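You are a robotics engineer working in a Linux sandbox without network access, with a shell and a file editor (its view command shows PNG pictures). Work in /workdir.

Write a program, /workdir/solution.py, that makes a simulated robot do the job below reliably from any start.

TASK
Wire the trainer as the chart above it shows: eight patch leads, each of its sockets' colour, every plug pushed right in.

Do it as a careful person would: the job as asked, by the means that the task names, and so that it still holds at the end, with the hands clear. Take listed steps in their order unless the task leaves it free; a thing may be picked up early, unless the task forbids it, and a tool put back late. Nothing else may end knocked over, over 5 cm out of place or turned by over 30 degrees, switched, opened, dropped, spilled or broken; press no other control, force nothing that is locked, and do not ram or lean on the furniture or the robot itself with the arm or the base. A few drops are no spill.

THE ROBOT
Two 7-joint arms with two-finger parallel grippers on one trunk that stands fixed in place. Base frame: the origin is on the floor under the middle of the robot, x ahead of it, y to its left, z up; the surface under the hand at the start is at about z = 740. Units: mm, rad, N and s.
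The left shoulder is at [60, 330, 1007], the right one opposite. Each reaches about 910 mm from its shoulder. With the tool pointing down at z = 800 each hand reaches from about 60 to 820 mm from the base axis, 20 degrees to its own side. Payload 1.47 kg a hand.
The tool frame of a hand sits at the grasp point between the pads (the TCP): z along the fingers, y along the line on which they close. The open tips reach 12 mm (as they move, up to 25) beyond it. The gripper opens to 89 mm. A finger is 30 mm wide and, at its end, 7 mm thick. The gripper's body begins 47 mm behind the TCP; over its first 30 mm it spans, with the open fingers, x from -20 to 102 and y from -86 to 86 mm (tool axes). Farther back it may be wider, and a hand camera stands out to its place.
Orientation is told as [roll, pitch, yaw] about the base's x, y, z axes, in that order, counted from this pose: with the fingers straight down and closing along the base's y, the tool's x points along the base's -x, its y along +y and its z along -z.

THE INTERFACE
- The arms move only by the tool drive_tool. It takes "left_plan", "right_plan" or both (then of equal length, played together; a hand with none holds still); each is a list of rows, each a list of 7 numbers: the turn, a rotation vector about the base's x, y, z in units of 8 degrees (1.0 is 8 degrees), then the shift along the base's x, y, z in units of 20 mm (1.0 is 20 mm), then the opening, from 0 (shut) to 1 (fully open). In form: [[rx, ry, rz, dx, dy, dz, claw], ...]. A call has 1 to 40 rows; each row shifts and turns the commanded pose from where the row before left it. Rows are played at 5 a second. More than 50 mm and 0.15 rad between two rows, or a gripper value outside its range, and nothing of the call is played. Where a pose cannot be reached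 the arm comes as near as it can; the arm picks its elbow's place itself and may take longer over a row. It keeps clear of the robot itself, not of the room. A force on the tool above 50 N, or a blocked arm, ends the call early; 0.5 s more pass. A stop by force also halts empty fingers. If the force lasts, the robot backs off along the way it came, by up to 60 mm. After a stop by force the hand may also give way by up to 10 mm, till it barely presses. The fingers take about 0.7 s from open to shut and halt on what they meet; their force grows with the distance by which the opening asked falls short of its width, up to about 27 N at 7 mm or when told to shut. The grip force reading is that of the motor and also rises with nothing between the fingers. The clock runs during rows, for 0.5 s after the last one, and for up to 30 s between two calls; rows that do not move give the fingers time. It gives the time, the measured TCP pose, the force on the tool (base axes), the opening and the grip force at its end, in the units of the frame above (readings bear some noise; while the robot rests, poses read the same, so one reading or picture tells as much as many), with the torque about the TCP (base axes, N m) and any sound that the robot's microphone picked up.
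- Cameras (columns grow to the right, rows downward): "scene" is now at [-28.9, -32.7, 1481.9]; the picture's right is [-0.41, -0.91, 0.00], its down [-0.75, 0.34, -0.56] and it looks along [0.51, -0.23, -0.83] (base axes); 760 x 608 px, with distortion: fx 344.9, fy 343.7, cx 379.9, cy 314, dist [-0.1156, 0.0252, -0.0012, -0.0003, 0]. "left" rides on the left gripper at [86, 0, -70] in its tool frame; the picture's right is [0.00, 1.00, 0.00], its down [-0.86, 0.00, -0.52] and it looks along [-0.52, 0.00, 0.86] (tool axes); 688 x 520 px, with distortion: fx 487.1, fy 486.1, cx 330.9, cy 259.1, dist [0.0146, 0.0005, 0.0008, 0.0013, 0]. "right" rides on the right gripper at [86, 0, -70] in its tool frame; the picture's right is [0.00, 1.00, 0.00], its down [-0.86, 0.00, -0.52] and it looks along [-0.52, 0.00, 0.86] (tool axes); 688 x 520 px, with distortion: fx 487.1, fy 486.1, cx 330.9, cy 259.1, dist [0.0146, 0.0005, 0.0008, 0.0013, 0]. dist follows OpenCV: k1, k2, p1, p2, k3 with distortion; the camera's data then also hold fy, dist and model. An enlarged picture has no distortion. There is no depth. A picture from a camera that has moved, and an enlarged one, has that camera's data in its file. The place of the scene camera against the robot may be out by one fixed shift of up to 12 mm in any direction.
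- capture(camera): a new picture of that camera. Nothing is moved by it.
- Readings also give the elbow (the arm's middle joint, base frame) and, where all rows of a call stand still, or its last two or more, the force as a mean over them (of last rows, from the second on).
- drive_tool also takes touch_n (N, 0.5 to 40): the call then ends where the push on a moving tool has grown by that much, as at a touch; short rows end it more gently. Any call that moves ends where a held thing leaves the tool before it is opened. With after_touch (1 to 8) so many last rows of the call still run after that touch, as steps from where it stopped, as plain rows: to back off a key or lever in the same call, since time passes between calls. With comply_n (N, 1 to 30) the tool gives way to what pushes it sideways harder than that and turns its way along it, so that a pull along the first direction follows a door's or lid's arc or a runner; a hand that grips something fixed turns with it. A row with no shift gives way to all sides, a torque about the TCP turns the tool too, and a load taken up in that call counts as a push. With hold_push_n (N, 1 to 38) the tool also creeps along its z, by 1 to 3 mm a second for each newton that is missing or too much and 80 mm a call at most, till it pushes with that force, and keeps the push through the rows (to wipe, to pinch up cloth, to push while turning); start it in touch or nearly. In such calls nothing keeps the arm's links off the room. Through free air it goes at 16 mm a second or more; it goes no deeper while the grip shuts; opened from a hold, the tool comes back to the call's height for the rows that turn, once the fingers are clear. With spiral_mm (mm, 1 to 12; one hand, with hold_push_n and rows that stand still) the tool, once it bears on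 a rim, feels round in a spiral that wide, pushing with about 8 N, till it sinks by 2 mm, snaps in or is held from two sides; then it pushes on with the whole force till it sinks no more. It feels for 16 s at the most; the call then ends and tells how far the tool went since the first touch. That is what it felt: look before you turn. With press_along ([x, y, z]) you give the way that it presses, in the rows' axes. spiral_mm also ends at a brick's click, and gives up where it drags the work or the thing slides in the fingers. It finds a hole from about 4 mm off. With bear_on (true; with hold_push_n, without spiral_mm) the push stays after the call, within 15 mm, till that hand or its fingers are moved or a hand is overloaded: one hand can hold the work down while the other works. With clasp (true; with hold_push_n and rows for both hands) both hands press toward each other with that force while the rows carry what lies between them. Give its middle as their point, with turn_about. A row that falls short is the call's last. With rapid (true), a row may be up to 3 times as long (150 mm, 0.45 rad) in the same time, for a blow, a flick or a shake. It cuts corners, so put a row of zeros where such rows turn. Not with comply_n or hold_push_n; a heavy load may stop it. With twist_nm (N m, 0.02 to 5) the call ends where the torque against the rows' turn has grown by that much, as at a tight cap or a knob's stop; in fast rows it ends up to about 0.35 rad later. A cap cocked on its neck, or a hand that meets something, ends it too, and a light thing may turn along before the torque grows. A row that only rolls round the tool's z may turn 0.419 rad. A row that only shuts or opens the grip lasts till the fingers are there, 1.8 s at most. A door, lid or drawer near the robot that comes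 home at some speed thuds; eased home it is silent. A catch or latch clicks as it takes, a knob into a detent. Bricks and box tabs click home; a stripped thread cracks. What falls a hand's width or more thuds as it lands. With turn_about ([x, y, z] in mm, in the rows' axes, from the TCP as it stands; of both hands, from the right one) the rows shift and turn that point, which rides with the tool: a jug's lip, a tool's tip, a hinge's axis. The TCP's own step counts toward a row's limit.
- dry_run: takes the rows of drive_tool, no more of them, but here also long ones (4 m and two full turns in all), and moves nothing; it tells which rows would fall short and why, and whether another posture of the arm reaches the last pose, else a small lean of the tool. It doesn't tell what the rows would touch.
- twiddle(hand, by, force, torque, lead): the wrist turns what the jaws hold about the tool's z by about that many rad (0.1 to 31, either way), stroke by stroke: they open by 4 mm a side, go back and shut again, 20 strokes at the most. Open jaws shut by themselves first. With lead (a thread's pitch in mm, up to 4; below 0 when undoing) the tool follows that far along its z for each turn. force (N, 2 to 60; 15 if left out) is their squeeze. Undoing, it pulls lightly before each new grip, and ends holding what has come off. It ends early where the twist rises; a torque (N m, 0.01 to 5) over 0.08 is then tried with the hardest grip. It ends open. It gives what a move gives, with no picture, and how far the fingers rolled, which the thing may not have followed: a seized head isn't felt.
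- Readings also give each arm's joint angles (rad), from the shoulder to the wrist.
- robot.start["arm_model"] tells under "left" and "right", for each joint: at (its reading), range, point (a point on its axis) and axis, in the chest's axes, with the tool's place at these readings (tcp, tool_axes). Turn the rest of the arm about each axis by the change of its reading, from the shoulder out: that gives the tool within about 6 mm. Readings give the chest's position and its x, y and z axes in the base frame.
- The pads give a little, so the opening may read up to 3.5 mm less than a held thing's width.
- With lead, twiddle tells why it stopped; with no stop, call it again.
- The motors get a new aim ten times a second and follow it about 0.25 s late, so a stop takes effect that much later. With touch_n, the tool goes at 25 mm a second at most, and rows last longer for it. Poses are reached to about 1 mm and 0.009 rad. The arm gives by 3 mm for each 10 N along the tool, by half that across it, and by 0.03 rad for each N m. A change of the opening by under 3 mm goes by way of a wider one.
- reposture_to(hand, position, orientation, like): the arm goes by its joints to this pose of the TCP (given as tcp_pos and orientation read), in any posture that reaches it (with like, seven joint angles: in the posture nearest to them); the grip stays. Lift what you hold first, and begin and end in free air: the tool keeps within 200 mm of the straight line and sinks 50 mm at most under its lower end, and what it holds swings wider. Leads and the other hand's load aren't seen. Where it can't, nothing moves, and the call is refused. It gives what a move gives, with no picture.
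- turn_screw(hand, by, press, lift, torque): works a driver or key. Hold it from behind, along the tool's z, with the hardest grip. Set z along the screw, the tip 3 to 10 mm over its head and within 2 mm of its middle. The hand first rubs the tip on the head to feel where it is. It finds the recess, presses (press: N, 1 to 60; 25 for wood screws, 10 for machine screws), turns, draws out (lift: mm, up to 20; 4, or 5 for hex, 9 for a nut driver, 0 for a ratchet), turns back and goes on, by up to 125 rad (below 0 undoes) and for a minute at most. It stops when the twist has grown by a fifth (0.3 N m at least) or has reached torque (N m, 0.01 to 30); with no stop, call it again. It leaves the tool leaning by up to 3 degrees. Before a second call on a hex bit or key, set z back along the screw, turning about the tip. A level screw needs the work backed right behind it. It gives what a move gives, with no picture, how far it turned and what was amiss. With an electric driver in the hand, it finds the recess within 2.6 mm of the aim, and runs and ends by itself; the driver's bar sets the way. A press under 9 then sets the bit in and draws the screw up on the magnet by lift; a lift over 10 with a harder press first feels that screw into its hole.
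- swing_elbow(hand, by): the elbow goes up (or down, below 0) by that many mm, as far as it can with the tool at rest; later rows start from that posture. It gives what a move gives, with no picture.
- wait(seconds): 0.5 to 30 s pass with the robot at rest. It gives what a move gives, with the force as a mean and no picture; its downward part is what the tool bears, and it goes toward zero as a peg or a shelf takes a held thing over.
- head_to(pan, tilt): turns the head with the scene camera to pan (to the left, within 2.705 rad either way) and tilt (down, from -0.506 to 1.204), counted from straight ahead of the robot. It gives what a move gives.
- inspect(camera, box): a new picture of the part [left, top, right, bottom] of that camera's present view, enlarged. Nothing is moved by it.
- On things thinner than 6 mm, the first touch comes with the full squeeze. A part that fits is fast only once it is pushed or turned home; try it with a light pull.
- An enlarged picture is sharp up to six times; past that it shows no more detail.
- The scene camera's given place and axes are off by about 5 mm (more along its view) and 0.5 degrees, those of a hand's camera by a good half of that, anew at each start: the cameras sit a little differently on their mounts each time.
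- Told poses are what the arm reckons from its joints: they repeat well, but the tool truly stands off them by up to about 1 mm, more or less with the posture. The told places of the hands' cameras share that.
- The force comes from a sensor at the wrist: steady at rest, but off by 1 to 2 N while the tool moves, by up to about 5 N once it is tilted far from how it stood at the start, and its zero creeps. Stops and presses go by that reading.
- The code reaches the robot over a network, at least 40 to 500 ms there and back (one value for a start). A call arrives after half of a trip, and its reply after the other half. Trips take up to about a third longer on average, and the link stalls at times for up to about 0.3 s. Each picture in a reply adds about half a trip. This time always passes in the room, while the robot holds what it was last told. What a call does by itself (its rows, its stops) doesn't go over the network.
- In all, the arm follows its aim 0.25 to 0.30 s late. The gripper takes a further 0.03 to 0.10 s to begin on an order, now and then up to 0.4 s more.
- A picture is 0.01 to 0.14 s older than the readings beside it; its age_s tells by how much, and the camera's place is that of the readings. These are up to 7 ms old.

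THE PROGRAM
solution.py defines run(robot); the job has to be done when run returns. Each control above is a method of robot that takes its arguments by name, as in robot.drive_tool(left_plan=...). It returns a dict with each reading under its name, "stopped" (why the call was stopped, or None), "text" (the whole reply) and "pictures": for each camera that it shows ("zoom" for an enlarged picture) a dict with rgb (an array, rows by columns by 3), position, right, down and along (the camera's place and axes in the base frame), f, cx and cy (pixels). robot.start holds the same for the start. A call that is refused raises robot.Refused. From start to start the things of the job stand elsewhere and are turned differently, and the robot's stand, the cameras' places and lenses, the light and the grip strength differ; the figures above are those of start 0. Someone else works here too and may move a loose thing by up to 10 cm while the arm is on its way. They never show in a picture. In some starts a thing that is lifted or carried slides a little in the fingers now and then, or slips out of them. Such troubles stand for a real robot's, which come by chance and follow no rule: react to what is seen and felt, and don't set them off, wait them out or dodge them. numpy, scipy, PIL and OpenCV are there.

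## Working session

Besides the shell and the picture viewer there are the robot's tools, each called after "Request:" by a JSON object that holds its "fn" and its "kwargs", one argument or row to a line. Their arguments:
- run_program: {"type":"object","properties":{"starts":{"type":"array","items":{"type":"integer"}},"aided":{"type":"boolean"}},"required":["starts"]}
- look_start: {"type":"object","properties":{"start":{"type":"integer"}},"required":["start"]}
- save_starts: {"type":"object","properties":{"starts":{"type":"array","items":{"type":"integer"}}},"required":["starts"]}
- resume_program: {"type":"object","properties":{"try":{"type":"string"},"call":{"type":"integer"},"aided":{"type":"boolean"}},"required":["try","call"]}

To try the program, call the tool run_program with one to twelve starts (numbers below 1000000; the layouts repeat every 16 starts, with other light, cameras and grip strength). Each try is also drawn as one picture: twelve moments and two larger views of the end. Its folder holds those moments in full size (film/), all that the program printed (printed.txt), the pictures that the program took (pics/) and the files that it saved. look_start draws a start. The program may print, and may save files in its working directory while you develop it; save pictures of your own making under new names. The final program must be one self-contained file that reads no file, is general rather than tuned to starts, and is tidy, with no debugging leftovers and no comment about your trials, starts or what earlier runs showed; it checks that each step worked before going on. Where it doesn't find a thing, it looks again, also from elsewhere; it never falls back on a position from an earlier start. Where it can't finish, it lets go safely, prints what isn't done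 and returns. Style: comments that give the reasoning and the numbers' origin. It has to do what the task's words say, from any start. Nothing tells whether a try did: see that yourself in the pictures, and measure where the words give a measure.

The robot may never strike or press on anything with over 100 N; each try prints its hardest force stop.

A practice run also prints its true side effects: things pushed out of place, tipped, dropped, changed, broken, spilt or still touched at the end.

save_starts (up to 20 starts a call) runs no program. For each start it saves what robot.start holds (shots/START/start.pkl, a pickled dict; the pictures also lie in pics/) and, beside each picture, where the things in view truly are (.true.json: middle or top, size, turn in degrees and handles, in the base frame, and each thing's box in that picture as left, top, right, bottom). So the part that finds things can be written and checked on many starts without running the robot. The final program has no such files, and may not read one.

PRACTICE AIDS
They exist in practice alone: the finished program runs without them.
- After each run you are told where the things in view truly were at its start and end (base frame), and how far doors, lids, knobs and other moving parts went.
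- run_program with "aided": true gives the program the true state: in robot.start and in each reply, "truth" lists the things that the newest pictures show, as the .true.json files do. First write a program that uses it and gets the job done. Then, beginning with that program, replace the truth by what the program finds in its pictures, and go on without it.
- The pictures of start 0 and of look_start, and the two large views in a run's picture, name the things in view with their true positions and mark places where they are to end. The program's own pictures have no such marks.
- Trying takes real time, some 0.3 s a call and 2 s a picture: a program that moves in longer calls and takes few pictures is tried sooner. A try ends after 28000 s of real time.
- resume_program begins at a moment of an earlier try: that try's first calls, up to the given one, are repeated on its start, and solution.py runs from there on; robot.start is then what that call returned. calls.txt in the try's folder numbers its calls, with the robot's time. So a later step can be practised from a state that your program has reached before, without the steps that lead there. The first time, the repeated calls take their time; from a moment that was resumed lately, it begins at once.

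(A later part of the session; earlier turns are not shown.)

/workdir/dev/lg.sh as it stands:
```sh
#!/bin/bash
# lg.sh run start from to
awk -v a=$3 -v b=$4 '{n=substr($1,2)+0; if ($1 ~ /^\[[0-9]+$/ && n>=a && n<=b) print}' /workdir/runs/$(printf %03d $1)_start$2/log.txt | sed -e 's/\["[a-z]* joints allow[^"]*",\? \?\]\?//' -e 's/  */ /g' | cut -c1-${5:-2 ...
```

```bash
cd /workdir && dev/lg.sh 21 60 108 125 170; dev/lg.sh 21 60 140 143 170; echo; dev/lg.sh 21 63 131 157 170; echo; dev/lg.sh 21 63 272 298 170
```

```text
[108 239s 371r] at hand 2.7 -0.0 0 score 0.99
[109 239s 373r] drive_tool right 1.8s 1.8r [ 542.5 -191.9 769.2] F [0. 0.4 0.8] w 12.0 q [-0.9 0.82 1.03 2.16 -0.3 0.55 1.74] 
[109 241s 373r] closed 19.0 12.0
[110 241s 376r] drive_tool right 1.3s 2.7r [ 542.9 -192.1 795. ] F [0. 0.4 0.9] w 12.0 q [-0.95 0.78 1.09 2.16 -0.26 0.6 1.74] 
[111 242s 410r] drive_tool right 14.6s 33.9r [ 578.4 -122. 1086.9] F [ 0.3 0.1 -0.2] w 12.0 q [-0.9 0.54 1.42 1.6 -0.05 1.24 1.97] 
[112 257s 419r] drive_tool right 4.4s 9.7r [ 491. -305.4 1087. ] F [0.2 0.2 0.1] w 12.0 q [-1.78 0.67 1.95 1.93 -0.1 1.37 1.8 ] 
[113 261s 430r] drive_tool right 4.8s 10.6r [490.6 -70.6 920.9] F [ 0.1 -0.1 0.2] w 12.0 q [-1.04 0.45 1.5 2.25 0.05 0.64 1.94] 
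[113 266s 430r] swivel 5.7 0.0 [-1.04 0.45 1.5 2.25 0.05 0.64 1.94] [-1.24 1.27 1.4 2.36 -0.59 0.24 -1.87]
[113 266s 431r] refused it found no way there; nothing moved
[114 266s 439r] reposture_to right 3.6s 8.7r [ 528.5 -104.3 902.5] F [-0.2 0.2 0.3] w 12.0 q [-1.14 0.85 1.45 2.31 -0.26 0.44 0.03] 
[114 270s 439r] swivel 0.0 0.0 [-1.14 0.85 1.45 2.31 -0.26 0.44 0.03] [-1.23 1.13 1.42 2.39 -0.15 0.19 -2.2 ]
[115 270s 447r] reposture_to right 3.5s 8.8r [ 549.7 -117.9 907. ] F [-0.5 0. 0.5] w 12.0 q [-1.23 1.14 1.42 2.39 -0.21 0.2 -2.15] 
[116 273s 453r] drive_tool right 1.7s 5.5r [ 589.2 -118. 866.2] F [-0.6 0.5 0.1] w 12.0 q [-1.09 1.23 1.3 2.23 -0.24 0.21 -2.21] 
[117 275s 455r] gripped front -0.5 (30) rear 1.5 (0.187) aside -1.5
[117 275s 456r] rings [3, 4, 5, 6, 13] bench [-0.78 1.04 -0.62] hole [-0.1 0.03 -0.1 ]
[118 275s 461r] drive_tool right 2.4s 5.3r [588.1 -76.2 844. ] F [-0.8 0.2 0. ] w 12.0 q [-0.95 1.23 1.22 2.24 -0.28 0.01 -2.21] 
[119 277s 467r] drive_tool right 2.5s 5.9r [593.3 -75.8 837.4] F [-1.2 -0.1 0.8] w 12.0 q [-0.93 1.25 1.21 2.22 -0.29 0.01 -2.21] stopped in row 8 (right hand): TOUCH 
[119 280s 467r] probe (0, 0) from [-9.06 0.21 0.63] to [-0.74 -0.41 -0.33] F [-1.41 0.05 -0.3 ]
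[120 280s 469r] drive_tool right 1.0s 2.8r [591.1 -75.8 841. ] F [-1. 0.5 0.2] w 12.0 q [-0.94 1.24 1.22 2.23 -0.29 0.01 -2.21] 
[121 281s 472r] drive_tool right 1.1s 2.8r [591. -77.9 840.6] F [-0.9 0.3 -0.2] w 12.0 q [-0.95 1.24 1.22 2.23 -0.29 0.02 -2.21] 
[122 282s 477r] drive_tool right 1.9s 4.8r [593.5 -77.1 837.7] F [-1.2 0.4 1. ] w 12.0 q [-0.94 1.25 1.21 2.22 -0.29 0.02 -2.21] stopped in row 5 (right hand): TOUCH 
[122 284s 477r] probe (1.8, 0) from [-4.63 1.77 -0.07] to [-0.81 0.93 -0.21] F [-1.56 -0.42 -0.07]
[123 284s 480r] drive_tool right 1.0s 3.0r [590.9 -77.9 841.1] F [-0.7 0.5 -0.4] w 12.0 q [-0.95 1.24 1.22 2.23 -0.29 0.02 -2.2 ] 
[124 285s 483r] drive_tool right 1.1s 2.6r [590.6 -74.5 840.9] F [-0.9 0.1 0. ] w 12.0 q [-0.94 1.24 1.22 2.23 -0.29 0.01 -2.2 ] 
[125 286s 488r] drive_tool right 2.0s 4.9r [593.6 -74.2 837.6] F [-1.9 -0.2 1. ] w 12.0 q [-0.93 1.25 1.21 2.22 -0.29 0.01 -2.2 ] stopped in row 6 (right hand): TOUCH 
[125 288s 488r] probe (-1.8, 0) from [-5.12 -1.59 0.45] to [-0.67 -1.92 0.3 ] F [-2.05 0.09 -0.66]
[140 307s 544r] drive_tool right 1.1s 2.7r [594.2 -77.4 840.5] F [-0.9 0.2 0.5] w 12.0 q [-0.98 1.38 1.25 2.15 -0.34 0.17 -2.25] 
[141 308s 547r] drive_tool right 1.1s 2.8r [591.1 -73.9 837.4] F [-0.4 0.1 0.4] w 12.0 q [-0.98 1.38 1.25 2.16 -0.35 0.15 -2.25] 
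[142 309s 554r] drive_tool right 2.7s 7.2r [597.5 -73.5 829.4] F [-0.6 0.6 -1.4] w 12.0 q [-0.96 1.4 1.24 2.13 -0.35 0.17 -2.26] stopped in row 9 (right hand): TOUCH 
[142 312s 554r] probe (-2.2, -2.2) from [-5.07 -1.7 -1.57] to [ 4.99 -2.53 -2.97] F [ 0.57 -0.84 -1.29]
[143 312s 558r] drive_tool right 1.3s 3.2r [594.7 -73.2 833.9] F [-0.9 0. 0.3] w 12.0 q [-0.97 1.4 1.24 2.14 -0.35 0.17 -2.26] 

[131 262s 496r] drive_tool right 1.5s 1.5r [496.7 -5.3 996.8] F [0.1 0.3 0.1] w 25.6 q [-0.35 0.83 1.48 1.5 -0.73 1.59 -2.03] 
[131 263s 497r] survey [ -80. -163.] y(-119,-247) 0.90 c0/0 g(84,-231) 0.96 c0/0 g(-85,-271) 0.85 c0/0 g(115,-251) 0.96 c0/0 g(-206,-201) 0.86 c0/0 g(-120,-271) 0.82 c0/0
[131 263s 498r] free plug doubts [11, 13] [[300.0], [97.0]]
[131 263s 498r] free plug 13 [-119.9 -247.2 6.5] [-0.51 -0.86 0. ] expected [-175.87 -263.57 6.5 ] [-0.26 -0.97 0. ]
[131 263s 498r] way in 3 left (np.float64(0.5), 40)
[131 263s 498r] way in 3 right (np.float64(1.0), -55)
[131 263s 499r] berth yellow [-119.9 -247.2 6.5] [-0.51 -0.86 0. ] to [-165. -250. 6.5] [-0. -1. 0.] (90, 0, 19.0, 26.0) 0.6494173511849404
[131 263s 499r] take right yellow [-119.9 -247.2 6.5] [-0.51 -0.86 0. ] Grip(slant=90, twist=0, behind=19.0, opening=26.0) (0.0, 0.0) 0.6494173511849404
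[132 263s 503r] reposture_to right 5.4s 7.1r [542.7 -73.8 859.7] F [0.2 0.2 0.2] w 25.6 q [-0.56 0.99 1.4 1.8 -1.03 1.3 0.09] 
[133 268s 505r] close look [([-0.7, -0.7], np.float64(0.84))]
[134 268s 506r] drive_tool right 1.3s 1.3r [542.4 -73.4 839.3] F [-0.1 -0.1 0.1] w 25.6 q [-0.55 1.01 1.36 1.82 -1.05 1.26 0.1 ] 
[135 270s 510r] drive_tool right 3.5s 3.4r [542.3 -73.5 772.4] F [0.5 0.4 0.6] w 25.6 q [-0.5 1.09 1.24 1.84 -1.16 1.16 0.14] 
[136 273s 512r] drive_tool right 1.6s 2.4r [542.1 -74.2 765.2] F [-0.4 0.1 0.3] w 25.6 q [-0.5 1.09 1.23 1.84 -1.17 1.15 0.14] stopped in row 5 (right hand): TOUCH 
[136 275s 512r] touch [-0.38 -0.19 0.93]
[137 275s 513r] at hand -1.9 0.0 0 score 0.98
[138 275s 515r] drive_tool right 1.3s 1.6r [542.1 -74.2 765.2] F [-0.4 -0.1 0.1] w 12.1 q [-0.5 1.09 1.23 1.84 -1.17 1.15 0.14] 
[138 276s 515r] closed 19.0 12.1
[139 276s 517r] drive_tool right 1.1s 2.4r [542.2 -74.2 788.8] F [ 0. 0.2 -0.5] w 12.1 q [-0.51 1.06 1.26 1.84 -1.12 1.18 0.12] 
[140 277s 534r] drive_tool right 6.5s 16.6r [488.3 -60.5 784.1] F [ 0.1 0.7 -0.6] w 12.1 q [-0.09 1.03 1.13 1.65 -1.14 1.66 -0.23] 
[141 284s 539r] drive_tool right 2.1s 4.7r [488.6 -60.9 770.1] F [ 0. -0.7 1.6] w 12.1 q [-0.08 1.05 1.1 1.66 -1.15 1.63 -0.22] stopped in row 7 (right hand): TOUCH 
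[141 286s 539r] change grip [0.24 0.01 1.68]
[142 286s 542r] drive_tool right 1.4s 2.9r [487.9 -60.4 769.9] F [ 0. 0.9 -0.9] w 12.1 q [-0.07 1.05 1.11 1.66 -1.15 1.63 -0.22] 
[143 287s 544r] drive_tool right 1.1s 2.2r [488. -60.2 769.2] F [-0.2 0.5 -0.5] w 12.1 q [-0.07 1.05 1.1 1.66 -1.15 1.63 -0.22] stopped in row 3 (right hand): TOUCH 
[143 288s 544r] touch [-0.36 0.71 0.78]
[144 288s 546r] at hand -4.6 -0.0 -0 score 0.94
[145 288s 548r] drive_tool right 1.4s 2.3r [488.3 -61.1 769.5] F [-0.2 0.4 -0.7] w 12.1 q [-0.08 1.05 1.1 1.66 -1.15 1.63 -0.22] 
[145 290s 548r] closed 12.4 12.1
[146 290s 551r] drive_tool right 1.1s 2.5r [488.2 -61. 793.7] F [-0.4 0.7 -0.8] w 12.1 q [-0.09 1. 1.13 1.66 -1.12 1.66 -0.24] 
[148 291s 572r] drive_tool right 8.3s 20.2r [488.2 65.7 918. ] F [-0.1 0.4 -0.8] w 12.1 q [ 0.46 1.06 1.04 0.9 -1.05 2.02 -0.41] 
[148 299s 572r] swivel 0.9 0.2 [ 0.46 1.06 1.04 0.9 -1.05 2.02 -0.41] [-0.23 1.01 1.2 1.42 -0.34 0.73 -1.84]
[149 299s 582r] reposture_to right 3.3s 9.5r [618.8 124.2 975.1] F [0.7 0.4 1.4] w 12.1 q [-0.23 1. 1.19 1.43 -0.33 0.72 -1.85] 
[150 302s 586r] drive_tool right 1.5s 3.8r [664.4 123.6 932.7] F [0.6 0.1 2. ] w 12.1 q [-0.12 1.14 1.12 1.2 -0.35 0.79 -1.94] 
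[151 304s 588r] gripped front 2.2 (91) rear 2.5 (0.078) aside -1.2
[151 304s 588r] rings [0, 1, 2, 3, 5, 9, 10] bench [2.75 2.86 0.95] hole [-0.05 0.14 -0.05]
[152 304s 593r] drive_tool right 2.3s 4.8r [659.8 163.8 903.7] F [0.9 0. 1.7] w 12.1 q [-0.01 1.21 1.09 1.14 -0.38 0.71 -1.95] 
[153 306s 597r] drive_tool right 1.9s 3.8r [662.6 164.2 900.8] F [-0.4 0.2 2.1] w 12.1 q [-0. 1.22 1.08 1.11 -0.38 0.72 -1.96] stopped in row 7 (right hand): TOUCH 
[153 308s 597r] probe (0, 0) from [-8.54 -0.24 -0.05] to [-4.51 -0.62 0.12] F [-1.77 0.53 1.1 ]
[154 308s 599r] drive_tool right 0.9s 1.9r [659.7 163.1 904.1] F [0.7 0.1 1.5] w 12.1 q [-0.01 1.21 1.09 1.14 -0.38 0.71 -1.95] 
[155 309s 601r] drive_tool right 0.9s 2.0r [661.1 162.7 903.9] F [ 0.1 -0.1 1.3] w 12.1 q [-0.01 1.21 1.09 1.13 -0.38 0.72 -1.95] 
[156 310s 605r] drive_tool right 2.0s 4.3r [664. 161.8 899.2] F [-0.4 -0.8 1. ] w 12.1 q [-0. 1.22 1.08 1.11 -0.38 0.73 -1.97] stopped in row 6 (right hand): TOUCH 
[156 312s 605r] probe (1.8, 0) from [-7.76 1.26 0.19] to [-2.39 1.26 -1.41] F [-0.99 0.9 -0.11]
[157 312s 607r] drive_tool right 0.9s 2.2r [661.9 162.6 904.2] F [0.6 0.4 1.4] w 12.1 q [-0.01 1.21 1.09 1.13 -0.37 0.72 -1.96] 

[272 525s 1051r] drive_tool right 1.5s 1.4r [496.7 -47.8 996.9] F [-0.3 0.1 0. ] w 25.6 q [-0.51 0.68 1.44 1.62 -0.58 1.5 -2.15] 
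[272 527s 1051r] survey [ -80. -206.] g(84,-231) 0.96 c0/0 g(116,-252) 0.97 c0/0 g(-110,-295) 0.93 c0/0 g(-205,-193) 0.85 c0/0
[272 527s 1052r] free plug doubts [12, 14] [[300.0, 300.0, 300.0, 42.0], [300.0, 300.0, 93.0, 236.0]]
[272 527s 1052r] free plug 12 [-205.25 -193.27 6.5 ] [-0.43 -0.9 0. ] expected [-206.03 -200. 6.5 ] [-0.32 -0.95 0. ]
[272 527s 1052r] free plug 14 [-110.13 -295.48 6.5 ] [-0.45 -0.89 0. ] expected [-165. -307. 6.5] [-0. -1. 0.]
[272 527s 1053r] way in 5 left (np.float64(0.4), 40)
[272 527s 1053r] way in 5 right (np.float64(0.7), -47)
[272 527s 1053r] berth green [-110.13 -295.48 6.5 ] [-0.45 -0.89 0. ] to [-150. -307. 6.5] [-0. -1. 0.] (90, 0, 19.0, 26.0) 0.5905738731606973
[272 527s 1053r] take right green [-110.13 -295.48 6.5 ] [-0.45 -0.89 0. ] Grip(slant=90, twist=0, behind=19.0, opening=26.0) (0.0, 0.0) 0.5905738731606973
[273 527s 1058r] reposture_to right 5.3s 7.2r [ 551.3 -121. 860. ] F [0. 0.1 0. ] w 25.6 q [-0.65 0.82 1.29 1.88 -0.87 1.16 -0.14] 
[274 532s 1060r] close look [([-0.7, -0.2], np.float64(0.81))]
[275 532s 1061r] drive_tool right 1.4s 1.4r [ 550.6 -120.4 839.1] F [-0.4 0.4 0.3] w 25.6 q [-0.62 0.84 1.25 1.89 -0.9 1.13 -0.13] 
[276 533s 1065r] drive_tool right 3.5s 3.5r [ 550.7 -121.2 771.3] F [-0.7 -0.1 0. ] w 25.6 q [-0.56 0.93 1.12 1.9 -1.01 1.02 -0.08] 
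[277 537s 1066r] drive_tool right 1.5s 1.6r [ 550.9 -121.3 765.1] F [-0.3 0.1 0.8] w 25.6 q [-0.55 0.94 1.11 1.91 -1.02 1.01 -0.08] stopped in row 5 (right hand): TOUCH 
[277 538s 1066r] touch [ 0.04 -0.19 0.83]
[278 538s 1068r] at hand -0.2 0.0 0 score 1.00
[279 538s 1070r] drive_tool right 1.4s 2.2r [ 550.9 -121.4 765.2] F [-0.1 -0.2 0.6] w 12.1 q [-0.55 0.94 1.11 1.91 -1.02 1.01 -0.08] 
[279 540s 1070r] closed 19.0 12.1
[280 540s 1072r] drive_tool right 1.1s 2.7r [ 550.5 -121. 789.7] F [-0.3 -0.2 -0.1] w 12.1 q [-0.57 0.9 1.15 1.91 -0.97 1.04 -0.1 ] 
[281 541s 1089r] drive_tool right 6.2s 16.9r [ 503.1 -117.6 784.2] F [-0.2 0.4 -0.4] w 12.1 q [-0.18 0.88 1.02 1.78 -1.07 1.51 -0.32] 
[282 547s 1095r] drive_tool right 2.1s 6.0r [ 503.1 -117.5 770.6] F [-0.6 0.1 1. ] w 12.1 q [-0.17 0.9 1. 1.78 -1.08 1.49 -0.3 ] stopped in row 7 (right hand): TOUCH 
[282 549s 1095r] change grip [-0.18 0.43 2.18]
[283 549s 1098r] drive_tool right 1.4s 3.1r [ 503. -117.3 770.2] F [-0.1 0.4 0.1] w 14.4 q [-0.17 0.9 1. 1.78 -1.09 1.49 -0.3 ] 
[284 550s 1101r] drive_tool right 1.1s 2.2r [ 503. -117.6 770. ] F [-0.5 0.1 -0.5] w 14.0 q [-0.17 0.9 1. 1.78 -1.08 1.49 -0.3 ] stopped in row 2 (right hand): TOUCH 
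[284 552s 1101r] touch [-0.28 0.33 1.58]
[285 552s 1102r] at hand -2.5 -0.9 -12 score 0.73
[286 552s 1105r] drive_tool right 1.4s 2.8r [ 503.1 -117.5 770.3] F [-0.3 0.4 -0.6] w 12.1 q [-0.17 0.9 1. 1.78 -1.08 1.49 -0.3 ] 
[286 553s 1105r] closed 14.4 12.1
[287 553s 1108r] drive_tool right 1.0s 2.6r [ 502.8 -117.7 793.7] F [-0.3 0.5 -0.7] w 12.1 q [-0.18 0.85 1.02 1.78 -1.05 1.51 -0.33] 
[289 554s 1128r] drive_tool right 7.8s 18.6r [503. -9.5 918.4] F [-0.5 0.3 -0.5] w 12.1 q [ 0.17 0.86 1.02 1.3 -0.93 1.85 -0.41] 
[289 562s 1128r] swivel 0.8 0.2 [ 0.17 0.86 1.02 1.3 -0.93 1.85 -0.41] [-0.4 1.04 1.32 1.42 -0.45 0.97 -1.91]
[290 562s 1136r] reposture_to right 3.1s 7.8r [623.7 46.4 976.3] F [0.4 0.1 0.9] w 12.1 q [-0.39 1.03 1.31 1.42 -0.43 0.97 -1.92] 
[291 565s 1139r] drive_tool right 1.5s 3.9r [666.8 46.6 939.2] F [0.3 0.1 1.3] w 12.1 q [-0.26 1.14 1.23 1.2 -0.45 1.02 -2. ] 
[292 566s 1141r] gripped front 0.4 (76) rear 2.4 (0.097) aside -0.0
[292 566s 1141r] rings [2, 4, 5, 7] bench [1.99 3.14 0.64] hole [-0.01 0.02 -0.01]
[293 566s 1146r] drive_tool right 1.8s 4.4r [658.8 81.2 907.6] F [ 0.5 -0.3 1.5] w 12.1 q [-0.2 1.15 1.17 1.25 -0.5 0.9 -1.94] 
[294 568s 1152r] drive_tool right 2.7s 6.5r [667.3 81.8 900.8] F [-0.2 0.1 2. ] w 12.1 q [-0.17 1.18 1.16 1.2 -0.5 0.91 -1.97] stopped in row 10 (right hand): TOUCH 
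[294 571s 1152r] probe (0, 0) from [-8.59 0.04 0.03] to [2.08 0.13 1.52] F [-1.56 0.8 1. ]
[295 571s 1154r] drive_tool right 0.9s 1.9r [664.8 80.9 901.8] F [3.6 1.6 0.3] w 12.1 q [-0.18 1.16 1.16 1.22 -0.5 0.9 -1.96] 
[296 572s 1156r] drive_tool right 1.1s 2.2r [664.3 80.3 902.3] F [ 1.9 1.1 -0.8] w 12.1 q [-0.18 1.16 1.16 1.22 -0.5 0.91 -1.96] 
[297 573s 1160r] drive_tool right 2.0s 4.1r [668.7 80.4 900.7] F [2.1 0. 0.1] w 12.1 q [-0.17 1.18 1.15 1.18 -0.49 0.92 -1.97] stopped in row 7 (right hand): TOUCH 
[297 575s 1160r] probe (1.8, 0) from [-0.95 0.81 -0.45] to [3.18 1.85 0.97] F [1.41 1.06 1.14]
[298 575s 1162r] drive_tool right 0.9s 1.9r [665.1 80.2 903.4] F [3.3 1.4 0.4] w 12.1 q [-0.18 1.16 1.16 1.22 -0.5 0.9 -1.95] 
```

```bash
cd /workdir && sed -n 150,311p src/45_plugs.py
```

```text
        for k in np.argsort(-best):
            if best[k] < 0.6:
                break
            middle = plane.points[tuple(cells[k])]
            if any(np.linalg.norm(p.at(np.arange(-4, 44, 3.0)) - middle, axis=1).min() < 9.5 for p in taken):
                continue

            def place(v):
                pin = bench.way([np.cos(v[2]), np.sin(v[2]), 0])
                return Plug(colour, middle + [v[0], v[1], 0] + pin * BODY_LEN / 2, pin)

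            taken.append(fit_plug(view, place, [0, 0, plane.ANGLES[score[:, k].argmax()]], [3, 3, 0.15])[1])
        # One that hangs over the edge may look much like one that lies beyond it.
        plugs += [p for p in taken if p.outline > 0.4 and bench.local(p.at(BODY_LEN))[0] > BENCH_FRONT]
    return plugs


def bare_cords(view, bench, plugged, colour, near):
    """Straight stretches of cord with room for a finger on each side, the nearest to a point first.
    Each is given as a plug whose face is the stretch's middle."""
    plane, found = Flat(view, bench, plugged, CORD_R), []
    own, every = plane.of(view.colours()[colour]), plane.of(np.max(list(view.colours().values()), axis=0))
    x, y, _ = np.moveaxis(bench.local(plane.points), -1, 0)
    # The loops of finished leads hang over the bench up to 70 mm from the trainer.
    cells = np.argwhere((own > 0.5) & (x > BENCH_FRONT + 8) & ((x < BOX_FRONT - 70) | (np.abs(y) > BOX_SIDE + 25))
                        & (np.linalg.norm(plane.points - near, axis=2) < 220))
    if not len(cells):
        return found
    line = plane.match(own, cells, [([(a, 0) for a in range(-12, 13, 2)], 1.0)])
    sides = plane.match(every, cells, [([(a, side * s) for a in range(-16, 17, 4) for s in (6, 9, 12, 15, 18)
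                                         for side in (-1, 1)], 1.0)])
    score = np.where(line > 0.5, line - 8 * sides, -np.inf)
    points = plane.points[tuple(cells.T)]
    for k in np.argsort(np.linalg.norm(points - near, axis=1) / 60 - score.max(0)):
        if score[:, k].max() > 0 and all(np.linalg.norm(points[k] - p.face) > 20 for p in found):
            angle = plane.ANGLES[score[:, k].argmax()]
            found.append(Plug(colour, points[k], bench.way([np.cos(angle), np.sin(angle), 0])))
    return found


def surroundings(view, plug, others):
    """Two maps in squares of 1 mm, with a lying plug's face in the middle: of everything that the
    picture shows of leads beside it, and of what among that stands as high as a plug."""
    own = cv2.dilate(hull_mask(view, [plug.rims()]), np.ones((3, 3), np.uint8),
                     iterations=int(np.ceil(1.5 * view.K[0, 0] / np.linalg.norm(plug.face - view.eye))))
    other = np.max([chance * (1 - own) if colour == plug.colour else chance
                    for colour, chance in view.colours().items()], axis=0)
    steps = np.arange(-AROUND, AROUND + 1.0)
    points = plug.at(steps)[:, None] + steps[:, None] * np.cross(UP, plug.pin)
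    leads = view.sample(other, points - 2 * UP)
    # Even two cords side by side are under 7 mm wide. Pins have no colour, and are added.
    high = cv2.morphologyEx((leads > 0.5).astype(np.uint8), cv2.MORPH_OPEN, cv2.getStructuringElement(cv2.MORPH_ELLIPSE, (7, 7)))
    for pin in (p.at(np.arange(-PIN_LEN, 0, 2)) for p in others if p is not plug):
        high |= np.linalg.norm(points[:, :, None] - pin, axis=3).min(2) < 2.5
    return leads, high


def cord_misfits(view, plug, others, least=CORD_LEN / 2):
    """For each of the other plugs, how badly the picture fits with a cord from this plug's tail to theirs
    that looks at least so long: under 10 for one in plain sight, and 99 at the most.

    The best track is sought in steps of 4 mm, over pixels and 32 headings. A step costs where the colour is
    missing, less so if another lead may cover it there, and for a sharp bend: that is what it would take
    to get on to another cord where two cross."""
    own, every = view.colours()[plug.colour], np.max(list(view.colours().values()), axis=0)
    miss = 1 - np.maximum(np.minimum(1.3 * own, 1), 0.75 * cv2.dilate(every - own, np.ones((3, 3))))
    cells = np.argwhere((cv2.erode(miss, np.ones((5, 5))) < 0.6) & (cv2.dilate(own, np.ones((25, 25))) > 0.5)) + 10
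    miss = np.pad(miss, 10, constant_values=1)
    index = np.full(miss.shape, len(cells))
    index[tuple(cells.T)] = np.arange(len(cells))
    step = min(4 * view.K[0, 0] / abs((plug.face - view.eye) @ view.axes[:, 2]), 9)
    ways = np.column_stack([np.sin(np.arange(32) * np.pi / 16), np.cos(np.arange(32) * np.pi / 16)])
    back = [tuple(np.moveaxis(cells - np.rint(share * step * ways).astype(int)[:, None], -1, 0)) for share in (0, 0.5, 1)]
    toll, before = miss[back[0]] + miss[back[1]], index[back[2]] + (len(cells) + 1) * np.arange(32)[:, None]

    def at_tail(plug, outward):
        tail, cone = view.project(plug.at(np.array([PLUG_LEN, PLUG_LEN - 4])))[:, ::-1]
        way = (tail - cone) * outward / step
        return (6 * (np.linalg.norm(way) - ways @ way)[:, None]
                + 1.5 * (np.linalg.norm(cells - 10 - tail, axis=1) / step) ** 2).astype(np.float32)

    costs, best = at_tail(plug, 1), np.inf
    for length in np.arange(4, 1.15 * CORD_LEN, 4):     # a raised cord looks longer
        costs = np.pad(costs, ((0, 0), (0, 1)), constant_values=np.inf)
        for headings, price in ((1, 0.15), (1, 0.75), (2, 2.5)):
            costs = np.minimum(costs, np.minimum(np.roll(costs, headings, 0), np.roll(costs, -headings, 0)) + np.float32(price))
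        costs = toll + costs.take(before)
        best = np.minimum(best, costs) if length > least else best
    return [(best + at_tail(other, -1)).min(initial=99) for other in others]


def cord_overhead(view):
    """Whether a cord runs out of a picture over the camera, where it may hook on. That is across the middle
    of the picture's edge on the gripper's side, and within 60 mm, where a cord looks 25 pixels wide."""
    edge = np.max(list(colour_maps(view.rgb, 0.02).values()), axis=0)[-6:].mean(0)
    return (edge[len(edge) // 5:-len(edge) // 5] > 0.5).sum() > 25


def gripped_plug(view, pose, likely):
    """How a plug sits in the fingers (tool axes), or None if it can't be made out. `likely` gives
    its place along its own axis, which the camera can't tell, as it sees the plug nearly end-on.

    Two arcs show on the hand's side: the rim of the body's face, as the first sharp edge beyond the
    body, and the end of the tail, which is lighter than the cone below it."""
    back, side = np.cross(likely.pin, [0, 1, 0]), np.array([0, 1.0, 0])
    image = cv2.GaussianBlur(view.rgb.astype(np.float32), (0, 0), 0.8)
    shifts, asides, t = np.arange(-10, 10, 0.1), np.arange(-6, 6.1, 0.25), np.linspace(-0.9, 0.9, 15)[:, None]

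    def arcs(behind, radius, asides):
        points = (likely.at(behind) + radius * (np.cos(t) * back + np.sin(t) * side)
                  + shifts[:, None, None, None] * back + asides[:, None, None] * side)
        return view.sample(image, pose[0] + points.reshape(len(shifts), -1, 3) @ pose[1].T).reshape(points.shape)

    def step(values, reach):
        return np.roll(values, -reach, 0) - np.roll(values, reach, 0)

    rims = np.percentile(np.linalg.norm(step(arcs(0, BODY_R, asides), 4), axis=3), 35, axis=2)[5:-5]
    # The plug is seldom more than 3 mm off its usual place; an edge further off is more often a shadow.
    rims *= np.exp(-(asides / 8) ** 2)
    rim = rims.max(1)
    likelier = rim * np.exp(-(shifts[5:-5] / 5) ** 2)
    peaks = np.flatnonzero((rim == ndimage.maximum_filter1d(rim, 15)) & (likelier > max(18, 0.3 * likelier.max())))
    if not len(peaks):
        return None
    front, aside = shifts[5 + peaks[0]], asides[rims[peaks[0]].argmax()]
    # Now and then the pads hold it askew, turned about their hold 27 mm behind its face.
    aside *= abs(aside) > 1.1
    tail_aside = aside * (1 - PLUG_LEN / 27)
    light = np.log(arcs(PLUG_LEN, TAIL_R, tail_aside + asides[np.abs(asides) < 1.6]).max(3) + 10).mean(2)
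    # Taking off the broad change leaves the sharp one, without the shading of the cone.
    end = (step(light, 9) / 3 - step(light, 3))[10:-10].max(1)
    end *= np.exp(-((shifts[10:-10] + 0.5 * front) / 7) ** 2)
    rear = shifts[10 + end.argmax()] if end.max() > 0.02 else 0.0
    DEV["grip"] = front, asides[rims[peaks[0]].argmax()], rear, rim[peaks[0]]  # DEV
    DEV_log("gripped", "front %.1f (%.0f) rear %.1f (%.3f) aside %.1f" % (front, rim[peaks[0]], rear, end.max(), aside))  # DEV
    face = likely.face + front * back + aside * side
    return Plug(likely.colour, face, face - likely.at(PLUG_LEN) - rear * back - tail_aside * side)


def plug_at_hand(view, likely):
    """A lying plug that is between the fingers or near them, about where `likely` is. None if it can't be
    made out. It is seen from behind and in their shadow, so its edges are poor; instead each way it may lie
    is scored by the colour at points just inside its outline, less that at points just outside."""
    def ring(behind, radius, angles):
        return [(behind - 20, radius * np.sin(a), radius * np.cos(a)) for a in np.radians(angles)]

    inside = ring(5, 4, (-60, 0, 60)) + ring(15, 5, (-90, 90)) + ring(29, 5.2, (-110, -90, 90, 110)) + ring(36, 3.2, (-120, -90, 90, 120))
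    outside = ring(0, 8, (-60, 0, 60)) + ring(15, 8, (-90, 90)) + ring(31, 7.2, (-140, -120, 120, 140)) + ring(38, 5, (-130, -110, 110, 130))
    tries = np.array(list(itertools.product(range(-40, 31, 2), range(-10, 11), range(-24, 25, 6))))      # ahead, aside, degrees
    across, chance = np.cross(UP, likely.pin), colour_maps(view.rgb, 0.02)[likely.colour]
    pins = Rotation.from_euler("z", tries[:, 2:], degrees=True).apply(likely.pin)
    middles = likely.at(20 - tries[:, 0]) + tries[:, 1:2] * across
    frames = np.stack([-pins, np.cross(UP, pins), np.broadcast_to(UP, pins.shape)], 1)
    within, without = (view.sample(chance, middles[:, None] + np.array(points) @ frames).mean(1) for points in (inside, outside))
    score = within - without - np.abs(tries) @ [0.002, 0.004, 0.002]
    ahead, aside, degrees = np.average(tries, 0, np.exp((score - score.max()) / 0.02))
    DEV["score"] = score.max(), (ahead, aside, degrees)  # DEV
    DEV_log("at hand %.1f %.1f %.0f score %.2f" % (ahead, aside, degrees, score.max()))  # DEV
    found = Plug(likely.colour, likely.at(-ahead) + aside * across, likely.pin).turned(degrees, 20)
    return found if score.max() > 0.55 else None
```

```bash
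cd /workdir && cat > tmp/t30.py <<'E'
import re,glob,numpy as np
rows=[]
for f in sorted(glob.glob('runs/02[01]_start*/log.txt')):
    at=None;closed=None;chg=False;probes=[]
    for l in open(f):
        if '] take ' in l: chg=False; at=None
        if 'change grip' in l: chg=True
        m=re.search(r'at hand (\S+) (\S+) (\S+) score (\S+)',l)
        if m: at=tuple(map(float,m.groups()))
        m=re.search(r'\] closed (\S+) (\S+)',l)
        if m: closed=tuple(map(float,m.groups())); probes=[]; g=None
        m=re.search(r'gripped front (\S+) \((\d+)\) rear (\S+) \S+ aside (\S+)',l)
        if m and not probes: g=tuple(map(float,m.groups()))
        m=re.search(r'probe \((.*?)\) from .* to \[(.*?)\] F \[(.*?)\]',l)
        if m: probes.append((m.group(1),[float(x) for x in m.group(2).split()],[float(x) for x in m.group(3).split()]))
        m=re.search(r'\] push (\w+) \[(.*?)\]',l)
        if m and closed:
            rows.append((f[5:17],l.split()[0],chg,at,closed,g,[ (p[0],p[1][0]) for p in probes],m.group(1),float(m.group(2).split()[0]))); closed=None
import pickle; pickle.dump(rows,open('tmp/rows.pk','wb'))
print(len(rows))
for chg in (False,True):
    R=[r for r in rows if r[2]==chg and r[3] and r[7]=='True']
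    a=np.array([r[3][0] for r in R]); true=np.array([r[4][0]+16.3-r[8]-19 for r in R])
    print('change',chg,len(R))
    for lo,hi in ((-20,-6),(-6,-4),(-4,-2.5),(-2.5,-1),(-1,1),(1,3),(3,8)):
        k=(a>=lo)&(a<hi)
        if k.any(): print('  seen',lo,hi,k.sum(),'true ahead %.1f +- %.1f'%(true[k].mean(),true[k].std()), np.round(true[k],1) if k.sum()<14 else '')
d=np.array([r[6][-1][1] for r in rows]); print('hit depth',np.percentile(d,[0,2,10,50,90,100]))
m=np.array([p[1] for r in rows for p in r[6][:-1]]); print('miss depth',np.sort(m).round(1))
print('first-hit share',np.mean([len(r[6])==1 for r in rows]))
for r in rows:
    if len(r[6])>1: print(r[0],r[1],r[2],r[3],r[4],r[5],r[6][0][1],r[6][-1],r[8])
E
python tmp/t30.py
```

```text
383
change False 319
  seen -4 -2.5 3 true ahead -6.1 +- 1.7 [-6.8 -7.7 -3.7]
  seen -2.5 -1 11 true ahead -2.9 +- 2.4 [-4.9 -3.4  1.8 -1.2 -2.  -5.5 -0.7 -4.6 -0.5 -5.8 -5. ]
  seen -1 1 63 true ahead -1.3 +- 1.3 
  seen 1 3 119 true ahead -0.3 +- 1.2 
  seen 3 8 123 true ahead 0.8 +- 1.4 
change True 61
  seen -20 -6 4 true ahead -7.9 +- 4.5 [-13.  -11.2  -5.3  -1.9]
  seen -6 -4 11 true ahead -4.8 +- 1.3 [-4.5 -5.7 -4.8 -5.  -6.  -7.8 -3.5 -3.7 -3.  -3.4 -4.8]
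  seen -4 -2.5 8 true ahead -2.1 +- 1.4 [-1.6 -0.6 -2.  -2.1 -5.2 -0.5 -1.7 -2.8]
  seen -2.5 -1 14 true ahead -1.4 +- 1.8 
  seen -1 1 16 true ahead 0.9 +- 1.6 
  seen 1 3 7 true ahead 1.4 +- 3.1 [ 4.7  3.8 -4.8  3.6 -0.9  1.   2.4]
  seen 3 8 1 true ahead 1.6 +- 0.0 [1.6]
hit depth [5.08   6.0964 7.23   8.31   9.046  9.74  ]
miss depth [-3.3 -3.3 -3.2 -3.1 -3.  -2.9 -1.5 -1.3 -1.3 -1.2 -0.4  0.6  0.6  0.6
  0.6  1.6  1.7  2.   2.2  2.3  2.3]
first-hit share 0.9765013054830287
020_start50/ [1053 True (-10.1, 0.1, 6.0, 0.89) (6.9, 12.0) (-0.4, 23.0, 0.0, 1.5) 2.31 ('-1.8, 0', 8.43) 17.24
020_start59/ [124 False (3.4, 0.0, -0.0, 1.0) (19.0, 12.0) (1.0, 76.0, 1.6, 0.0) -0.4 ('1.8, 0', 7.41) 14.42
020_start59/ [194 True (-2.6, 0.6, 10.0, 0.76) (14.4, 12.0) (1.2, 75.0, 2.5, -1.2) -2.94 ('0, -1.8', 6.45) 12.19
020_start59/ [407 False (5.6, 0.0, -0.0, 0.96) (19.0, 12.0) (-1.2, 21.0, 2.8, -0.0) -3.32 ('-1.8, 0', 5.63) 12.18
021_start63/ [428 False (2.7, 0.0, -0.0, 0.97) (19.0, 12.1) (-0.5, 101.0, 0.2, -2.0) 0.57 ('0, 0', 8.83) 16.15
021_start65/ [547 False (6.3, -0.0, -0.0, 0.94) (19.0, 12.0) (1.1, 52.0, 0.8, -0.0) -1.31 ('-1.8, 0', 7.83) 14.55
021_start66/ [203 False (-0.5, -0.0, 0.0, 0.99) (19.0, 12.0) (-1.0, 56.0, 0.7, -0.0) 1.73 ('-1.8, 0', 7.8) 17.36
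021_start67/ [128 False (-0.5, 0.0, 0.0, 1.0) (19.0, 12.0) (1.3, 55.0, 1.4, 1.5) 2.31 ('1.8, 0', 6.56) 18.4
021_start71/ [490 False (2.9, -0.0, -0.0, 0.85) (19.0, 12.0) (-1.7, 23.0, 1.5, 0.0) -1.21 ('-1.8, 0', 7.53) 15.77
```

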